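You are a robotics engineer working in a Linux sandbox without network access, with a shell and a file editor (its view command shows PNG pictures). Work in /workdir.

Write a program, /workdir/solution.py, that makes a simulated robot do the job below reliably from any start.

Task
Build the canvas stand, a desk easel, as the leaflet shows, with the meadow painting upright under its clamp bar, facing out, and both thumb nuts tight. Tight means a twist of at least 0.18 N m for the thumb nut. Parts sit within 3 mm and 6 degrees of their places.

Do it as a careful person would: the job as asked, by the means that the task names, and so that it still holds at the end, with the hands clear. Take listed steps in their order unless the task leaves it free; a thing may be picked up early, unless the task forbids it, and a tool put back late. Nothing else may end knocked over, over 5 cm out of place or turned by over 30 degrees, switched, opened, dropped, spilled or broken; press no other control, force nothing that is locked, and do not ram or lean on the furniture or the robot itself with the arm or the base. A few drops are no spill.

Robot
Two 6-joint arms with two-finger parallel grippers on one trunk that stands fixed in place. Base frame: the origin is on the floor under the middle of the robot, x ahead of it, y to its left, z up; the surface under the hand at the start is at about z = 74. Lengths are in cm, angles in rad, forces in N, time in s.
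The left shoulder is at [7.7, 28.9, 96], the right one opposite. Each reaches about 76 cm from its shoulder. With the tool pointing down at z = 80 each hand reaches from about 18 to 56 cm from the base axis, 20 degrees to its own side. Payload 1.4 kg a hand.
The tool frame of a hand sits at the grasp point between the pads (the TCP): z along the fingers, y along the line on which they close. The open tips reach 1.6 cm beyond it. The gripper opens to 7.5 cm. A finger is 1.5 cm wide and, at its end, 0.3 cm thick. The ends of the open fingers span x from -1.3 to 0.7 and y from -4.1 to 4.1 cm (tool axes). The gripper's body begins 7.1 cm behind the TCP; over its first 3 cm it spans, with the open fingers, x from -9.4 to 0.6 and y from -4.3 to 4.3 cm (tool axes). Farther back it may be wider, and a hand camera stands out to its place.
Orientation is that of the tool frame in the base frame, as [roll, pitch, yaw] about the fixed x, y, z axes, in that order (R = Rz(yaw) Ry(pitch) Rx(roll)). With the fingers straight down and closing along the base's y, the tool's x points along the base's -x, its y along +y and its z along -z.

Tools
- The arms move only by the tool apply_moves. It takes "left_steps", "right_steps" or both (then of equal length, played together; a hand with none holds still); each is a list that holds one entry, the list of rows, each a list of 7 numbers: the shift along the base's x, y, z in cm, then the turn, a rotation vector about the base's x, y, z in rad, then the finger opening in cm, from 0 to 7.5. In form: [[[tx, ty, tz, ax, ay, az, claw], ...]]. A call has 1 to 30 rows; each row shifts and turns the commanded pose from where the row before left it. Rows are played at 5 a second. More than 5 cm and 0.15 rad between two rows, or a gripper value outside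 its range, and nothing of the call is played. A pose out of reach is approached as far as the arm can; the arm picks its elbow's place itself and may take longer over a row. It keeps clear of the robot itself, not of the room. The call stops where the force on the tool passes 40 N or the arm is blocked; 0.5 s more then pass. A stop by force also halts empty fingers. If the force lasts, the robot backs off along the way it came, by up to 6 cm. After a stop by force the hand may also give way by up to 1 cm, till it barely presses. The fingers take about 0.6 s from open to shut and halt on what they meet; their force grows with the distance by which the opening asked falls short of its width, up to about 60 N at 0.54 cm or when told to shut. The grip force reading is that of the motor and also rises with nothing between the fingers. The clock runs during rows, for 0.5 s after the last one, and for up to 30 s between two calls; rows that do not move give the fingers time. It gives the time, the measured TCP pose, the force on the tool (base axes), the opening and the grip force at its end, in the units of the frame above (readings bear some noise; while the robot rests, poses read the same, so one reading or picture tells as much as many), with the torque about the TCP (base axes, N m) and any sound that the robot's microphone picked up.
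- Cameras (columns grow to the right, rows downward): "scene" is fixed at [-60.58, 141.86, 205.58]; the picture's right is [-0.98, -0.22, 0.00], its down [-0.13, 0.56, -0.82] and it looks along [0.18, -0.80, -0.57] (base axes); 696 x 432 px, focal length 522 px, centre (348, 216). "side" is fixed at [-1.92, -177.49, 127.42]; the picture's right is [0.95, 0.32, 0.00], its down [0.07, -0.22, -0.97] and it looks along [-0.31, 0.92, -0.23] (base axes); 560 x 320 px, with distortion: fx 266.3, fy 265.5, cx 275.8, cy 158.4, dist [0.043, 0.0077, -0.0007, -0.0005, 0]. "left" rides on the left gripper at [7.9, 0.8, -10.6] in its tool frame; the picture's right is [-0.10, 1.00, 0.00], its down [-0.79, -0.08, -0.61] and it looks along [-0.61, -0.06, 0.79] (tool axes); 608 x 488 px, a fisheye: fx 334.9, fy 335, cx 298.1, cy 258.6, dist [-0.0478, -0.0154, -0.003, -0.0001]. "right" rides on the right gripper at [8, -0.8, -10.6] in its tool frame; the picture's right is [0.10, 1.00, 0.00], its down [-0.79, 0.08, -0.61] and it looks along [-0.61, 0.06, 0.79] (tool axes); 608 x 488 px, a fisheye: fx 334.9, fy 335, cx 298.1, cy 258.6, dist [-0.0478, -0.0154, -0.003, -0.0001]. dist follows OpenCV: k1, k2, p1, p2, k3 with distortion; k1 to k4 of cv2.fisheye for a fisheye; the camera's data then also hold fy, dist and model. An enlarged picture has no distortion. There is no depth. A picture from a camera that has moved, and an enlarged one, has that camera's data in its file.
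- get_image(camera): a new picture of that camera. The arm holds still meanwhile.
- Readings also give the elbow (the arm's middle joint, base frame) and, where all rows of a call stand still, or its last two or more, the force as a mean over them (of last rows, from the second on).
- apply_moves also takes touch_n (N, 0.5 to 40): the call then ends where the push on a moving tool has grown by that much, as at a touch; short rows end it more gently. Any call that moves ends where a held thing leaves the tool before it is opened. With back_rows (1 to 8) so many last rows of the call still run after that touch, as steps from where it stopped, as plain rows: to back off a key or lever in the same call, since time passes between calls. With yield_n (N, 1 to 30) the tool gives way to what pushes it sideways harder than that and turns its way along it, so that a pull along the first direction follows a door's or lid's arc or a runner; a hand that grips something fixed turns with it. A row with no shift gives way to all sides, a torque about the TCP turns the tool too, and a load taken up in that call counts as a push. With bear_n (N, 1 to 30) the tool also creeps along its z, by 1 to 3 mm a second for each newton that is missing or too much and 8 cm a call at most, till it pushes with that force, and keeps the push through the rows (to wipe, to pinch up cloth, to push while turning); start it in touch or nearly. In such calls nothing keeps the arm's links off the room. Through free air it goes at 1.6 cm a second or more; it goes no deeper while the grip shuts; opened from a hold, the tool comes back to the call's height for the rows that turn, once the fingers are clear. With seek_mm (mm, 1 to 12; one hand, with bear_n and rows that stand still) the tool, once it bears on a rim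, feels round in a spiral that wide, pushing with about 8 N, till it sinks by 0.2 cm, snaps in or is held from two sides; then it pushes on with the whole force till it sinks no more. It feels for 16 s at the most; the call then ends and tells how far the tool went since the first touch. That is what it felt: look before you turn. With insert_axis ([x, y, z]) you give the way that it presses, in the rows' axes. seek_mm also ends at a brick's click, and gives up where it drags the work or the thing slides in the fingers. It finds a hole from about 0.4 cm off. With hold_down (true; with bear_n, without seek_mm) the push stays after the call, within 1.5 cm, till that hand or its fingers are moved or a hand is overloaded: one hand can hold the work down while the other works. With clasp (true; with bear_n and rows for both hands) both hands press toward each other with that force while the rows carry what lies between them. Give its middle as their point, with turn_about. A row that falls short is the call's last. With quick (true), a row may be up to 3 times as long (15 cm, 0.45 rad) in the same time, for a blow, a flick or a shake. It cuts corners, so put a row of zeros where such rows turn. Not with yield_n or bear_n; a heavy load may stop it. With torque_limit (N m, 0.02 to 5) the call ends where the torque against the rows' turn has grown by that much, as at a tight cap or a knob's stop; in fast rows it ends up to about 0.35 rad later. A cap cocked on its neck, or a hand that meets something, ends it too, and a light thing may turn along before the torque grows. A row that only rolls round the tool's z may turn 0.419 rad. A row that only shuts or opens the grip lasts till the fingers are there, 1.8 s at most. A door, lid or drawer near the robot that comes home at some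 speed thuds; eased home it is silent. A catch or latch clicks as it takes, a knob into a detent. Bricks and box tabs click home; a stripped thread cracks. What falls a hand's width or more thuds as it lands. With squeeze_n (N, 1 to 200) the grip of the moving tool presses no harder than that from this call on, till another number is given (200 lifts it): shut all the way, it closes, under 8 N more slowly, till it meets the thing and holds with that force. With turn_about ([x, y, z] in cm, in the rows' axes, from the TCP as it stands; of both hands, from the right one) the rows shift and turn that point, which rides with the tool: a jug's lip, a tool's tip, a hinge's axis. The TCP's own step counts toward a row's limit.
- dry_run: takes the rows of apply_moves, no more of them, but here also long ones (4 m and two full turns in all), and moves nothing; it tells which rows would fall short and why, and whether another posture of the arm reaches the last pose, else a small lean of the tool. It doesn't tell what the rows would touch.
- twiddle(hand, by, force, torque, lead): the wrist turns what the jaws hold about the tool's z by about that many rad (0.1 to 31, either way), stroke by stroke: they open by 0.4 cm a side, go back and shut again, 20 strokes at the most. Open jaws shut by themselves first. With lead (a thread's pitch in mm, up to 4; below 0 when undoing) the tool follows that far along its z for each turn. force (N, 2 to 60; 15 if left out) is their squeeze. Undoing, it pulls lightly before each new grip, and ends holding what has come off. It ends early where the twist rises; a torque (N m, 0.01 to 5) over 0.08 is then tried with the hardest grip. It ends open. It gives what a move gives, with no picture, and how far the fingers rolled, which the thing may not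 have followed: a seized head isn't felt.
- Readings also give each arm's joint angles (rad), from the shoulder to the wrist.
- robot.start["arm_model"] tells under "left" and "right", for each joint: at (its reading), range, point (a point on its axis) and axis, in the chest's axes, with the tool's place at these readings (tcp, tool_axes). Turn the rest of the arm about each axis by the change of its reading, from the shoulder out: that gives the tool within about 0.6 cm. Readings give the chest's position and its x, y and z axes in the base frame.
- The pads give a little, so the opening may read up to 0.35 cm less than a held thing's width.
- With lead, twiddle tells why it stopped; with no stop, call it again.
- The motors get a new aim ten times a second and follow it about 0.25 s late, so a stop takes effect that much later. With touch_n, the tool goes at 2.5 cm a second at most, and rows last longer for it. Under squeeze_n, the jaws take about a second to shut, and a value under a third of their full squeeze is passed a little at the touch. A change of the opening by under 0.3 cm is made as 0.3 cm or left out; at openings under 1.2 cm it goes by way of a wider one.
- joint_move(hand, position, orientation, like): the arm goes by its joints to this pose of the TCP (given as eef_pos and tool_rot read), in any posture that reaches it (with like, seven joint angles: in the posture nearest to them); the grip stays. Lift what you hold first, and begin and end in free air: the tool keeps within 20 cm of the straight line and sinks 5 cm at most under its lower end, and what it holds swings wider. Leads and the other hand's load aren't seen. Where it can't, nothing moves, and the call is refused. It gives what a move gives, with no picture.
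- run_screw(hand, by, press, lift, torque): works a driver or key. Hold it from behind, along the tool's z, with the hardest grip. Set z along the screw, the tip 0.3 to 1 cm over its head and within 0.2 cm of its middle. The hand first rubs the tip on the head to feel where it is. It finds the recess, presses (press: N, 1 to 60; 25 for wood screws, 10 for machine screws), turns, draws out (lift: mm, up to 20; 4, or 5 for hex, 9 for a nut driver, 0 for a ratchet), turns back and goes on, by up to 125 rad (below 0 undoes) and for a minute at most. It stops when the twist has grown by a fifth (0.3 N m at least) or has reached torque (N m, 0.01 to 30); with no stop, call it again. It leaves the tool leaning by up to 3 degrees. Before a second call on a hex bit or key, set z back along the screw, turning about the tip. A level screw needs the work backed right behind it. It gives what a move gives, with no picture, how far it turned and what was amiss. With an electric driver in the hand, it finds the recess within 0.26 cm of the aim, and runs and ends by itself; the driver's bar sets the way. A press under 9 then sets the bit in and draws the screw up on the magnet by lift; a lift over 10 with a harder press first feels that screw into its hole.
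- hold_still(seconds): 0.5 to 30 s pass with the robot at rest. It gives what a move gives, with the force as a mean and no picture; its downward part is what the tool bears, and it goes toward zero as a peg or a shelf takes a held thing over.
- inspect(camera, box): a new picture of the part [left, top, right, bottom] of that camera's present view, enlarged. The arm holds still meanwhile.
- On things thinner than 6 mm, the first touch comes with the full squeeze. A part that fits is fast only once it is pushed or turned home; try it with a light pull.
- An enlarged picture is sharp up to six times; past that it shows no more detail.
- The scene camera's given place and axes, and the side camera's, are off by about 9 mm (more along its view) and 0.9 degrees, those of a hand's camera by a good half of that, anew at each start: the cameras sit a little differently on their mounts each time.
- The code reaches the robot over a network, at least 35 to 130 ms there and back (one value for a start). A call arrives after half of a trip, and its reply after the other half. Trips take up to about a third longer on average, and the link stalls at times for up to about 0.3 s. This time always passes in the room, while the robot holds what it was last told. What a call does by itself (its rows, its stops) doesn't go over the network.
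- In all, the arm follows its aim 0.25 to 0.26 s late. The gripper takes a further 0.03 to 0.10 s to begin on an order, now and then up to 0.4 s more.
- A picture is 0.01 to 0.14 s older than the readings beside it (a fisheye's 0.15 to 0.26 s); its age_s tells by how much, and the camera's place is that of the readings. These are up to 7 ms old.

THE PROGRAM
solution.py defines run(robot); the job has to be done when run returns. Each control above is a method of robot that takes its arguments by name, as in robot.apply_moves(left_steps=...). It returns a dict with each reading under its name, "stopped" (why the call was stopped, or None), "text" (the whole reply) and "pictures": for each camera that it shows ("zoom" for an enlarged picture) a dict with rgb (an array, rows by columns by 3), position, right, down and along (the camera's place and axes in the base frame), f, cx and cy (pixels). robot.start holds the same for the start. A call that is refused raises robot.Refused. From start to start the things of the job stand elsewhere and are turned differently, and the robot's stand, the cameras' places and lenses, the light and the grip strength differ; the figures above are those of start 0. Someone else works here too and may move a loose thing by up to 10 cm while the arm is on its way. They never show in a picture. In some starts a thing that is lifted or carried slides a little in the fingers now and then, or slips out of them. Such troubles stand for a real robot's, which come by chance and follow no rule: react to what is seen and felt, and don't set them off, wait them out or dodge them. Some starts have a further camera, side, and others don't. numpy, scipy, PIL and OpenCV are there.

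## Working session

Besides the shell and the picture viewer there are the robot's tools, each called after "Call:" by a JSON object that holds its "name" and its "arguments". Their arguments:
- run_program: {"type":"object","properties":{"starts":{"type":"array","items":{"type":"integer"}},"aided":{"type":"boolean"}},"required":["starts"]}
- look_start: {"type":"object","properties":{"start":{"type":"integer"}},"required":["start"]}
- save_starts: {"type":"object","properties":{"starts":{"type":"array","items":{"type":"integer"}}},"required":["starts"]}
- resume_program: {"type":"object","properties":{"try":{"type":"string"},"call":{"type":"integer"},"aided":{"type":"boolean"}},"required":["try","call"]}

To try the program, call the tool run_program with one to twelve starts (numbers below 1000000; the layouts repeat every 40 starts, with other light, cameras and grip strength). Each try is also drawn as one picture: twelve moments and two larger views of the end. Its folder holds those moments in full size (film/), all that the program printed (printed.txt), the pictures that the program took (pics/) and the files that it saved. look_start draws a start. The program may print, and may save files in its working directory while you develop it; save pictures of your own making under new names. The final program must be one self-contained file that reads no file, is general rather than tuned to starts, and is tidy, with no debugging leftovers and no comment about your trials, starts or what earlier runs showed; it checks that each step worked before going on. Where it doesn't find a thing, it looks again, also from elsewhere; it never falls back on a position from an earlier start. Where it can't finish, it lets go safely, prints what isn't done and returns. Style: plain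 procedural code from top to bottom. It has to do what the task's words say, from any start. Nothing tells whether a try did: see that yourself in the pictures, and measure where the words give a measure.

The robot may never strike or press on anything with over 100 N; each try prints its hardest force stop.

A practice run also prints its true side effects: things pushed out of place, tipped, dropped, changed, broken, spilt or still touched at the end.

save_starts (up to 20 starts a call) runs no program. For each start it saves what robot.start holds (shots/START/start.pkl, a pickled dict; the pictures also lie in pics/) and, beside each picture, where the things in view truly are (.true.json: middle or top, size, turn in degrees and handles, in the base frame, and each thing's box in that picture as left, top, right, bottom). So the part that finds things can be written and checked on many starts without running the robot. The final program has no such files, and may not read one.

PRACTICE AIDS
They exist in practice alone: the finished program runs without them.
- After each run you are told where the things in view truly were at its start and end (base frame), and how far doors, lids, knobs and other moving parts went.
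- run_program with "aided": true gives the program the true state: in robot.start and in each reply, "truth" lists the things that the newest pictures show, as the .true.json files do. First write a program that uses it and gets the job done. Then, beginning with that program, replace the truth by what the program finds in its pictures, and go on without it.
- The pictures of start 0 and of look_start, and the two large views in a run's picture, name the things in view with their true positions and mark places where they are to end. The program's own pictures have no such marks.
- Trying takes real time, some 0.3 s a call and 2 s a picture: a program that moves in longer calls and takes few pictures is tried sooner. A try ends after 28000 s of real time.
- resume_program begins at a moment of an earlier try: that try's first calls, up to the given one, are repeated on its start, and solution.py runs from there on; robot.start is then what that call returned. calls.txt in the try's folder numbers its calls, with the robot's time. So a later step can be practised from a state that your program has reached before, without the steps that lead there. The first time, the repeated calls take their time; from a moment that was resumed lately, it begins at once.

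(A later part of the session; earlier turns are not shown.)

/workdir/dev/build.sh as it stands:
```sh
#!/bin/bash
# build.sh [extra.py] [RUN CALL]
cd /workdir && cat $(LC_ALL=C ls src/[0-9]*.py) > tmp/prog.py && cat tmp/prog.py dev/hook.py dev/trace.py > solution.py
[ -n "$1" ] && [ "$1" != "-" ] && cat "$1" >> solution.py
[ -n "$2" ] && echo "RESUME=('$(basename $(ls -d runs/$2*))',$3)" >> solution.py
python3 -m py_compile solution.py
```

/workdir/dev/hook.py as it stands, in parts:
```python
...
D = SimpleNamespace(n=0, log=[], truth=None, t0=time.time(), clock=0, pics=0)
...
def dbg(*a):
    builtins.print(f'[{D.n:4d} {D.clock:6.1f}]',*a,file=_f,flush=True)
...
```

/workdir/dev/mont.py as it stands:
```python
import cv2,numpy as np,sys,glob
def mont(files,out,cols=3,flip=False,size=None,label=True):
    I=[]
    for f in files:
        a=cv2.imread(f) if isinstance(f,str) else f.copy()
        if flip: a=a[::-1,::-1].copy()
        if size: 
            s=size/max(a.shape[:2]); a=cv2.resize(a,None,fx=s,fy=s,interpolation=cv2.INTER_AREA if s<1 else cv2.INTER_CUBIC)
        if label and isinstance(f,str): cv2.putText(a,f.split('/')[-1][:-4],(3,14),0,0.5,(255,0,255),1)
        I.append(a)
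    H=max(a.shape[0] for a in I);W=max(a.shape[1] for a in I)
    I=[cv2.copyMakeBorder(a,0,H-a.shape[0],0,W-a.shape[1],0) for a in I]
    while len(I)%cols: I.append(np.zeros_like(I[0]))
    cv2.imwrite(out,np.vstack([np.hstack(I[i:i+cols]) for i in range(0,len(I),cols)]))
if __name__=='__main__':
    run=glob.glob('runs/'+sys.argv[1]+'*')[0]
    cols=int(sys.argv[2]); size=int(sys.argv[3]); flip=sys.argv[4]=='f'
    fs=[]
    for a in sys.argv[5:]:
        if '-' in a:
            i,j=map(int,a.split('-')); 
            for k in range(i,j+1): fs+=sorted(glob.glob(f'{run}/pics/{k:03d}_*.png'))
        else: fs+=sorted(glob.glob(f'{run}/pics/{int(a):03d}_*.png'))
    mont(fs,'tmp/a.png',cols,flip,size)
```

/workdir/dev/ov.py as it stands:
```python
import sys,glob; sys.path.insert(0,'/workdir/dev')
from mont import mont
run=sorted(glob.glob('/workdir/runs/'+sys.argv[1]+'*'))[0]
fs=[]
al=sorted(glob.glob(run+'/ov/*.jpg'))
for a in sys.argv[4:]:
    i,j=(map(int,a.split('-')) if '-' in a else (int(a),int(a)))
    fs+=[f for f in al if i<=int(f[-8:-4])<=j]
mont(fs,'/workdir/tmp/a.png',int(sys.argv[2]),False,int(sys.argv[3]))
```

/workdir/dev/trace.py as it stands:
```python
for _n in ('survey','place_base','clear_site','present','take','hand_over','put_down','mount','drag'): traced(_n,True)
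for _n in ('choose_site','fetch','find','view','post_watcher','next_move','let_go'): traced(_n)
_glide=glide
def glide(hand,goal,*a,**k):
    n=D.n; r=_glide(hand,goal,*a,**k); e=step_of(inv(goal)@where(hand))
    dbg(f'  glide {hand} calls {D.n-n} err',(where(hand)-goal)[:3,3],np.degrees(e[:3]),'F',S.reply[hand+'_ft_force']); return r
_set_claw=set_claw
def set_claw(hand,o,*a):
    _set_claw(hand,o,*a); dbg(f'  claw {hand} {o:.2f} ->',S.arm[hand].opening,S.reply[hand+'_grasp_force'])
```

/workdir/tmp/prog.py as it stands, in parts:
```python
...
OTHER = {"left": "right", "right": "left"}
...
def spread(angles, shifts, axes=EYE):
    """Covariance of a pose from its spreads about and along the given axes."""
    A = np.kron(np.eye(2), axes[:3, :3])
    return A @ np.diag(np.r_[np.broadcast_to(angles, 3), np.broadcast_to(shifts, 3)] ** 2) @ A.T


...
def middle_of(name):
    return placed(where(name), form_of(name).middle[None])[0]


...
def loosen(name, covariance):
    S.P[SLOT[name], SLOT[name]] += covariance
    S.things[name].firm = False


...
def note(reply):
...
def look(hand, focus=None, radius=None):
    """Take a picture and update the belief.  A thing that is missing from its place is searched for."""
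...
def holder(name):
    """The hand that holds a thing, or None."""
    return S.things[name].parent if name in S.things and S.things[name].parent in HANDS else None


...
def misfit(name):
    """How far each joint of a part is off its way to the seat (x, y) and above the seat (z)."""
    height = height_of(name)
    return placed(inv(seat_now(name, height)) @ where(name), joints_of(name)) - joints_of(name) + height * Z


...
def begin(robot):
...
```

Call:
{"name": "resume_program", "arguments": {"try": "018_start0", "call": 882, "aided": true}}

```text
start 0: the program ran to its end; ended at 1261 s after 97 calls; force stops 0; side effects: ez nut1 is still touched; picture: runs/019_start0/film.png
truly, at the start (base frame, cm): easel base middle [54.0, -8.5, 77.2], turned -92.0 degrees; easel upright middle [38.0, 9.1, 74.6], turned -107.0 degrees; easel upright middle [36.2, 18.5, 74.6], turned -86.0 degrees; easel ledge middle [37.1, 25.5, 75.0], turned -5.0 degrees; back rail middle [31.3, -21.7, 74.9], turned -67.0 degrees; clamp bar middle [28.9, -45.2, 75.0], turned -11.0 degrees; head rail middle [42.2, -34.9, 74.6], turned -15.0 degrees; poppy meadow painting middle [56.7, -31.8, 81.3], turned -100.0 degrees; small brush cup middle [44.5, 45.2, 76.1], turned 178.0 degrees; thumb nut middle [32.8, -1.1, 74.7], turned -120.0 degrees; thumb nut middle [21.7, -22.9, 74.7], turned -69.0 degrees; canvas rest middle [56.7, -31.8, 75.4], turned -100.0 degrees; leaflet middle [65.3, 27.4, 87.3], turned -79.0 degrees
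truly, at the end (base frame, cm): easel base middle [40.5, 28.2, 77.2], turned 90.0 degrees; easel upright middle [36.1, 22.1, 88.0], turned -90.0 degrees; easel upright middle [36.1, 34.1, 88.0], turned 90.0 degrees; easel ledge middle [38.8, 28.2, 81.5], turned 90.0 degrees; back rail middle [35.8, 28.1, 89.3], turned -90.0 degrees; clamp bar middle [35.8, 28.0, 94.9], turned 90.0 degrees; head rail middle [34.0, 28.0, 97.6], turned 90.0 degrees; poppy meadow painting middle [38.2, 28.3, 88.3], turned 90.0 degrees; small brush cup middle [44.5, 45.2, 76.1], turned 178.0 degrees; thumb nut middle [33.6, 22.0, 99.5], turned 121.0 degrees; thumb nut middle [21.7, -22.9, 74.7], turned -69.0 degrees; leaflet middle [65.3, 27.4, 87.3], turned -79.0 degrees
calls 979 clock 1259.4 real 377
```

```bash
cd /workdir; cat > dev/lg.sh <<'E'
#!/bin/bash
# lg.sh RUN [from] [to] [width]
awk -v a=${2:-0} -v b=${3:-99999} '{ if (match($0,/^\[ *[0-9]+/)) n=substr($0,2,RLENGTH-1)+0; if (n>=a && n<=b) print }' /workdir/runs/$1*/dbg.txt | grep -v -e CHECKP -e glide -e claw -e absorb -e ' find ' -e next_move -e '< take' -e fetch -e present -e let_go -e '> post_w' -e '< put_down' -e '< hand_over' -e discover | cut -c1-${4:-150}
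E
chmod +x dev/lg.sh; dev/lg.sh 019 | head -70;  python3 dev/ov.py 019 4 480 965-980
```

```text
[ 882    0.0] > mount head rail
[ 882    0.0] > take right head rail
[ 893 1140.1] > hand_over head rail
[ 912 1178.8] < post_watcher head rail True 7.6s
[ 918 1180.9]    line_up [0.06 0.16 3.63 0.06 0.18 3.71]
[ 919 1184.7]    line_up [-0.07  0.06  3.27 -0.07  0.    3.23]
[ 920 1185.7]    line_up [ 0.07 -0.06  3.    0.07 -0.1   3.  ]
[ 921 1186.6]    line_up [0.08 0.03 2.83 0.08 0.01 2.82]
[ 922 1187.6]    line_up [0.08 0.03 2.83 0.08 0.01 2.82]
[ 923 1188.6]    line_up [-0.1  -0.08  2.8  -0.1  -0.04  2.81]
[ 924 1189.5]    line_up [-0.05 -0.03  2.63 -0.05  0.03  2.64]
[ 925 1190.7]    sink 2.24 lag -0.0 push 0.4 [0.11 0.01 2.25 0.11 0.03 2.22] [-0.6, -0.8, 0.8]
[ 926 1191.9]    sink 1.84 lag 0.04 push 0.4 [0.07 0.06 1.89 0.07 0.05 1.86] [-0.4, -0.5, 0.8]
[ 927 1193.1]    sink 1.44 lag 0.03 push -0.2 [ 0.02  0.02  1.48  0.02 -0.03  1.45] [2.3, 1.8, 0.7]
[ 928 1194.3]    sink 0.35 lag 0.17 push -0.4 [ 0.07  0.04  0.52  0.07 -0.02  0.53] [0.0, 0.5, 0.1]
[ 929 1195.5]    sink -0.05 lag 0.15 push 3.1 [-0.16  0.11  0.11 -0.16  0.05  0.1 ] [1.0, 0.6, 3.9]
[ 930 1196.7]    sink -0.45 lag 0.58 push 7.4 [-0.3   0.01  0.21 -0.3   0.    0.06] [-2.2, 0.9, 7.6]
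[ 935 1197.7]    after sink [-0.18 -0.    0.44 -0.18 -0.08  0.15]
[ 937 1202.0]    sink -0.06 lag 0.21 push 4.8 [-0.03 -0.04  0.15 -0.03 -0.07  0.15] [1.9, 1.9, 5.4]
[ 938 1203.2]    sink -0.46 lag 0.51 push 8.1 [-0.36 -0.02  0.13 -0.36  0.01 -0.03] [-0.8, 1.8, 8.2]
[ 943 1204.2]    after sink [-0.35 -0.1   0.08 -0.36  0.02 -0.47]
[ 946 1210.1] < mount head rail  122.1s
[ 946 1210.1] MOUNTED head rail [-0.21 -0.04  0.07 -0.21  0.08  0.01] leaflet:(-1.2,-0.8,0.0) base:(0.7,-0.2,0.1) ledge:(0.8,-0.2,0.0) clamp bar:(0.7,
[ 946 1210.1] > take left nut 1 0
[ 963 1247.3] < post_watcher nut 1 True 7.8s
[ 968 1249.0]    line_up [0.18 0.06 2.2 ]
[ 969 1252.1]    line_up [ 0.05 -0.03  2.01]
[ 970 1253.0]    line_up [0.02 0.11 1.65]
[ 971 1254.0]    line_up [-0.01  0.04  1.62]
[ 972 1255.2]    sink 1.22 lag 0.09 push -1.8 [-0.01  0.11  1.31] [-1.9, 2.0, -1.4]
[ 973 1256.3]    sink 0.82 lag 0.1 push -0.8 [-0.04 -0.14  0.92] [0.5, -0.6, 0.1]
[ 974 1257.5]    sink 0.42 lag 0.27 push 2.3 [-0.03 -0.11  0.7 ] [1.7, -1.3, 3.5]
[ 975 1258.5]    sink 0.4 lag 0.23 push 5.4 [ 0.08 -0.09  0.63] [1.4, -3.2, 6.6]
[ 979 1259.4] after sink [-0.05 -0.1   0.69]
[ 979 1259.4] clock: 1259.4
left_eef_pos: [33.88, 22.29, 100.5]
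left_tool_rot: [2.955, 0.037, 1.786]
left_ft_force: [-1.6, -0.3, -0.5]
left_wrist_torque: [0.01, -0.02, -0.02]
left_grip_width: 2.51
left_grasp_force: 28.2
left_joint angles: [0.442, -0.002, 0.0, 1.738, 1.234, 1.656, -0.92]
left_elbow: [7.69, 29.2, 122.4]
right_eef_pos: [19.67, 13.79, 105.9]
right_tool_rot: [2.829, 1.222, -2.789]
right_ft_force: [-0.8, -1.4, 0.1]
right_wrist_torque: [-0.01, 0.03, -0.02]
right_grip_width: 7.48
right_grasp_force: 0.0
right_joint angles: [1.487, 0.035, 0.0, 1.923, 0.073, 2.318, 0.436]
right_elbow: [6.21, -27.1, 122.4]
left joints allow a turn about the tool's z of: [1.047, -3.142]
chest position: [0.01, -0.0, 96.01]
chest axes: [[1.0, 0.0, 0.0], [0.0, 1.0, 0.0], [0.0, 0.0, 1.0]]
```

View /workdir/tmp/a.png

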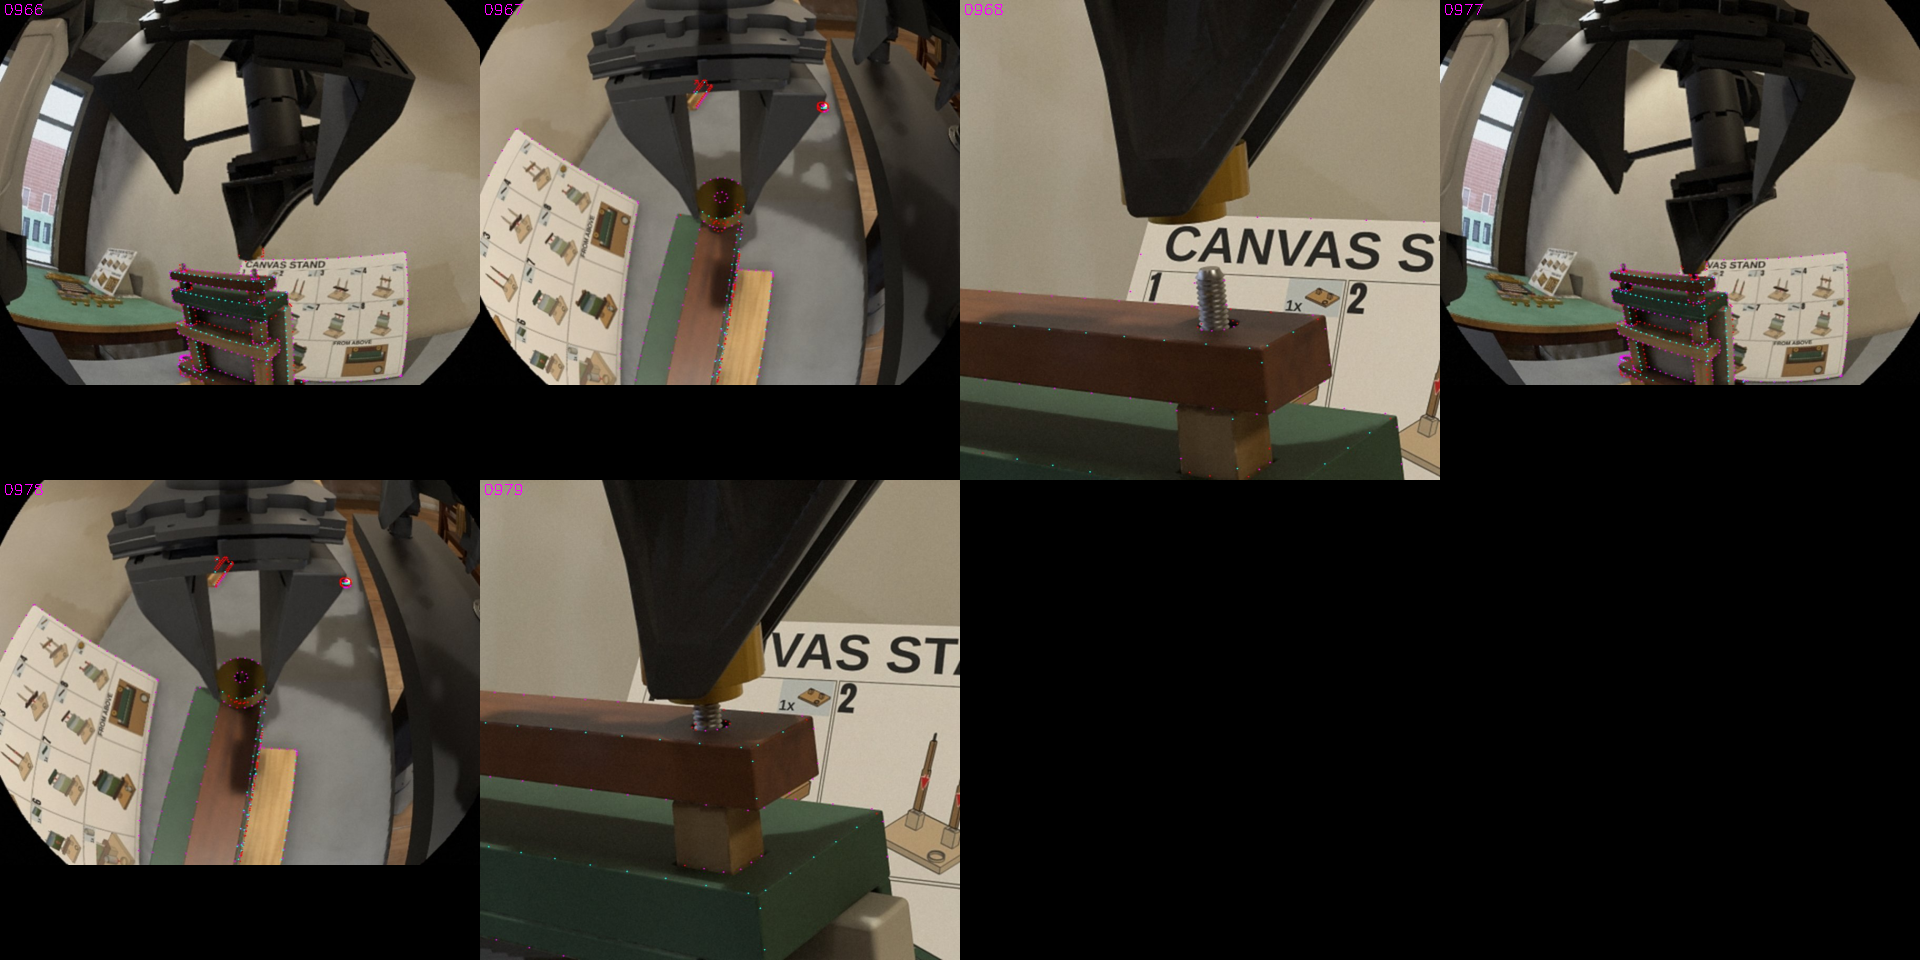

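```bash
cd /workdir; cat > tmp/x4.py <<'E'
def txt(r): return [l for l in r['text'].split('\n') if not l.startswith(('left_','right_','chest','clock'))]
def _run(robot):
    begin(robot)
    name='nut 1'; hand=holder(name); p=middle_of(name)
    for by,tq in ((6.3,0.05),(12.6,0.05),(20,0.25),(6,0.25)):
        r=note(robot.twiddle(hand=hand,by=by,force=15,lead=1.5,torque=tq)); dbg(by,txt(r),r['left_eef_pos'],r['left_grip_width'],r['left_wrist_torque'],r['left_joint angles'],misfit(name).ravel())
        dbg({k:v for k,v in r.items() if not k.startswith(('left_','right_','chest','text','pictures','truth'))})
        loosen(name,spread(0.05,0.3))
        look(OTHER[hand],p,3.5); look(hand); dbg(misfit(name).ravel())
    dbg(D.truth)
E
dev/build.sh tmp/x4.py 019 979
```

```text
(no output)
```

Call:
{"name": "resume_program", "arguments": {"try": "019_start0", "call": 979, "aided": true}}

```text
start 0: the program ran to its end; ended at 1490 s after 12 calls; force stops 0; side effects: none; picture: runs/020_start0/film.png
truly, at the start (base frame, cm): easel base middle [54.0, -8.5, 77.2], turned -92.0 degrees; easel upright middle [38.0, 9.1, 74.6], turned -107.0 degrees; easel upright middle [36.2, 18.5, 74.6], turned -86.0 degrees; easel ledge middle [37.1, 25.5, 75.0], turned -5.0 degrees; back rail middle [31.3, -21.7, 74.9], turned -67.0 degrees; clamp bar middle [28.9, -45.2, 75.0], turned -11.0 degrees; head rail middle [42.2, -34.9, 74.6], turned -15.0 degrees; poppy meadow painting middle [56.7, -31.8, 81.3], turned -100.0 degrees; small brush cup middle [44.5, 45.2, 76.1], turned 178.0 degrees; thumb nut middle [32.8, -1.1, 74.7], turned -120.0 degrees; thumb nut middle [21.7, -22.9, 74.7], turned -69.0 degrees; canvas rest middle [56.7, -31.8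, 75.4], turned -100.0 degrees; leaflet middle [65.3, 27.4, 87.3], turned -79.0 degrees
truly, at the end (base frame, cm): easel base middle [40.5, 28.2, 77.2], turned 90.0 degrees; easel upright middle [36.0, 22.2, 88.0], turned -90.0 degrees; easel upright middle [36.1, 34.2, 88.0], turned 90.0 degrees; easel ledge middle [38.8, 28.2, 81.5], turned 90.0 degrees; back rail middle [35.8, 28.2, 89.3], turned -91.0 degrees; clamp bar middle [35.8, 28.1, 94.9], turned 89.0 degrees; head rail middle [33.9, 28.3, 97.6], turned 89.0 degrees; poppy meadow painting middle [38.2, 28.3, 88.3], turned 89.0 degrees; small brush cup middle [44.5, 45.2, 76.1], turned 178.0 degrees; thumb nut middle [33.6, 22.2, 99.2], turned -80.0 degrees; thumb nut middle [21.7, -22.9, 74.7], turned -69.0 degrees; leaflet middle [65.3, 27.4, 87.3], turned -79.0 degrees
calls 991 clock 1489.5 real 373
```

```bash
cd /workdir; dev/lg.sh 020 0 9999 900 | head -20;  python3 dev/ov.py 020 4 480 979-992
```

```text
[ 980 1282.4] STOPPED twiddle the twist at the wrist rose to the torque asked for
[ 980 1282.4] 6.3 ['fingers rolled: 0.471', 'strokes: 2', 'stopped: the twist at the wrist rose to the torque asked for'] [33.53, 22.24, 100.43] 3.92 [0.0, -0.01, 0.03] [0.237, 0.023, 0.0, 1.689, 1.23, 1.625, 0.476] [-0.1  -0.23  0.72]
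[ 980 1282.4] {'stopped': 'the twist at the wrist rose to the torque asked for', 'clock': 1282.4, 'fingers rolled': 0.471, 'strokes': 2}
[ 982 1282.4] [-0.02 -0.11  0.69]
[ 983 1315.8] STOPPED twiddle the twist at the wrist rose to the torque asked for
[ 983 1315.8] 12.6 ['fingers rolled: 0.471', 'strokes: 2', 'stopped: the twist at the wrist rose to the torque asked for'] [33.49, 22.31, 100.34] 7.5 [-0.03, -0.03, -0.01] [0.288, 0.044, 0.0, 1.672, 1.234, 1.618, 0.084] [0.01 0.07 0.6 ]
[ 983 1315.8] {'stopped': 'the twist at the wrist rose to the torque asked for', 'clock': 1315.8, 'fingers rolled': 0.471, 'strokes': 2}
[ 985 1315.8] [ 0.05 -0.12  0.69]
[ 986 1432.0] 20 ['fingers rolled: 8.517', 'strokes: 7'] [33.74, 22.78, 99.57] 7.48 [-0.01, 0.01, 0.05] [0.454, -0.136, 0.0, 1.923, 1.164, 1.648, -1.569] [0.61 0.04 0.05]
[ 986 1432.0] {'stopped': None, 'clock': 1432.0, 'fingers rolled': 8.517, 'strokes': 7}
[ 988 1432.0] [ 0.21 -0.29  0.23]
[ 989 1489.5] 6 ['fingers rolled: 6.004', 'strokes: 3'] [32.45, 22.62, 99.46] 7.48 [-0.01, -0.06, -0.04] [0.476, -0.134, 0.0, 1.915, 1.166, 1.656, -1.25] [0.1  0.86 0.42]
[ 989 1489.5] {'stopped': None, 'clock': 1489.5, 'fingers rolled': 6.004, 'strokes': 3}
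[ 991 1489.5] [-0.26  0.17  0.47]
[ 991 1489.5] [{'name': 'easel base', 'centre': [40.5, 28.2, 77.2], 'size': [22.0, 17.0, 6.5], 'yaw': 90.0, 'tilt': 0, 'foot_top_z': [74.0, 80.5]}, {'name': 'easel upright', 'centre': [36.0, 22.2, 88.0], 'size': [2.0, 1.2, 23.1], 'yaw': -90.0, 'tilt': 12, 'foot_top_z': [76.6, 99.4]}, {'name': 'easel upright', 'centre': [36.1, 34.2, 88.0], 'size': [2.0, 1.2, 23.1], 'yaw': 90.0, 'tilt': 12, 'foot_top_z': [76.6, 99.4]}, {'name': 'easel ledge', 'centre': [38.8, 28.2, 81.5], 'size': [20.0, 5.2, 2.1], 'yaw': 90.0, 'tilt': 11, 'foot_top_z': [79.9, 83.0]}, {'name': 'back rail', 'centre': [35.8, 28.2, 89.3], 'size': [15.6, 2.7, 1.8], 'yaw': -91.0, 'tilt': 12, 'foot_top_z': [88.1, 90.5]}, {'name': 'clamp bar', 'centre': [35.8, 28.1, 94.9], 'size': [15.6, 5.1, 2.0], 'yaw': 89.0, 'tilt': 13, 'foot_top_z': [93.3, 96.5]}, {'name': 'head rail', 'centre': [33.9, 28.3, 97.6], 'size': [15.6, 2.4, 1.2], 'y
```

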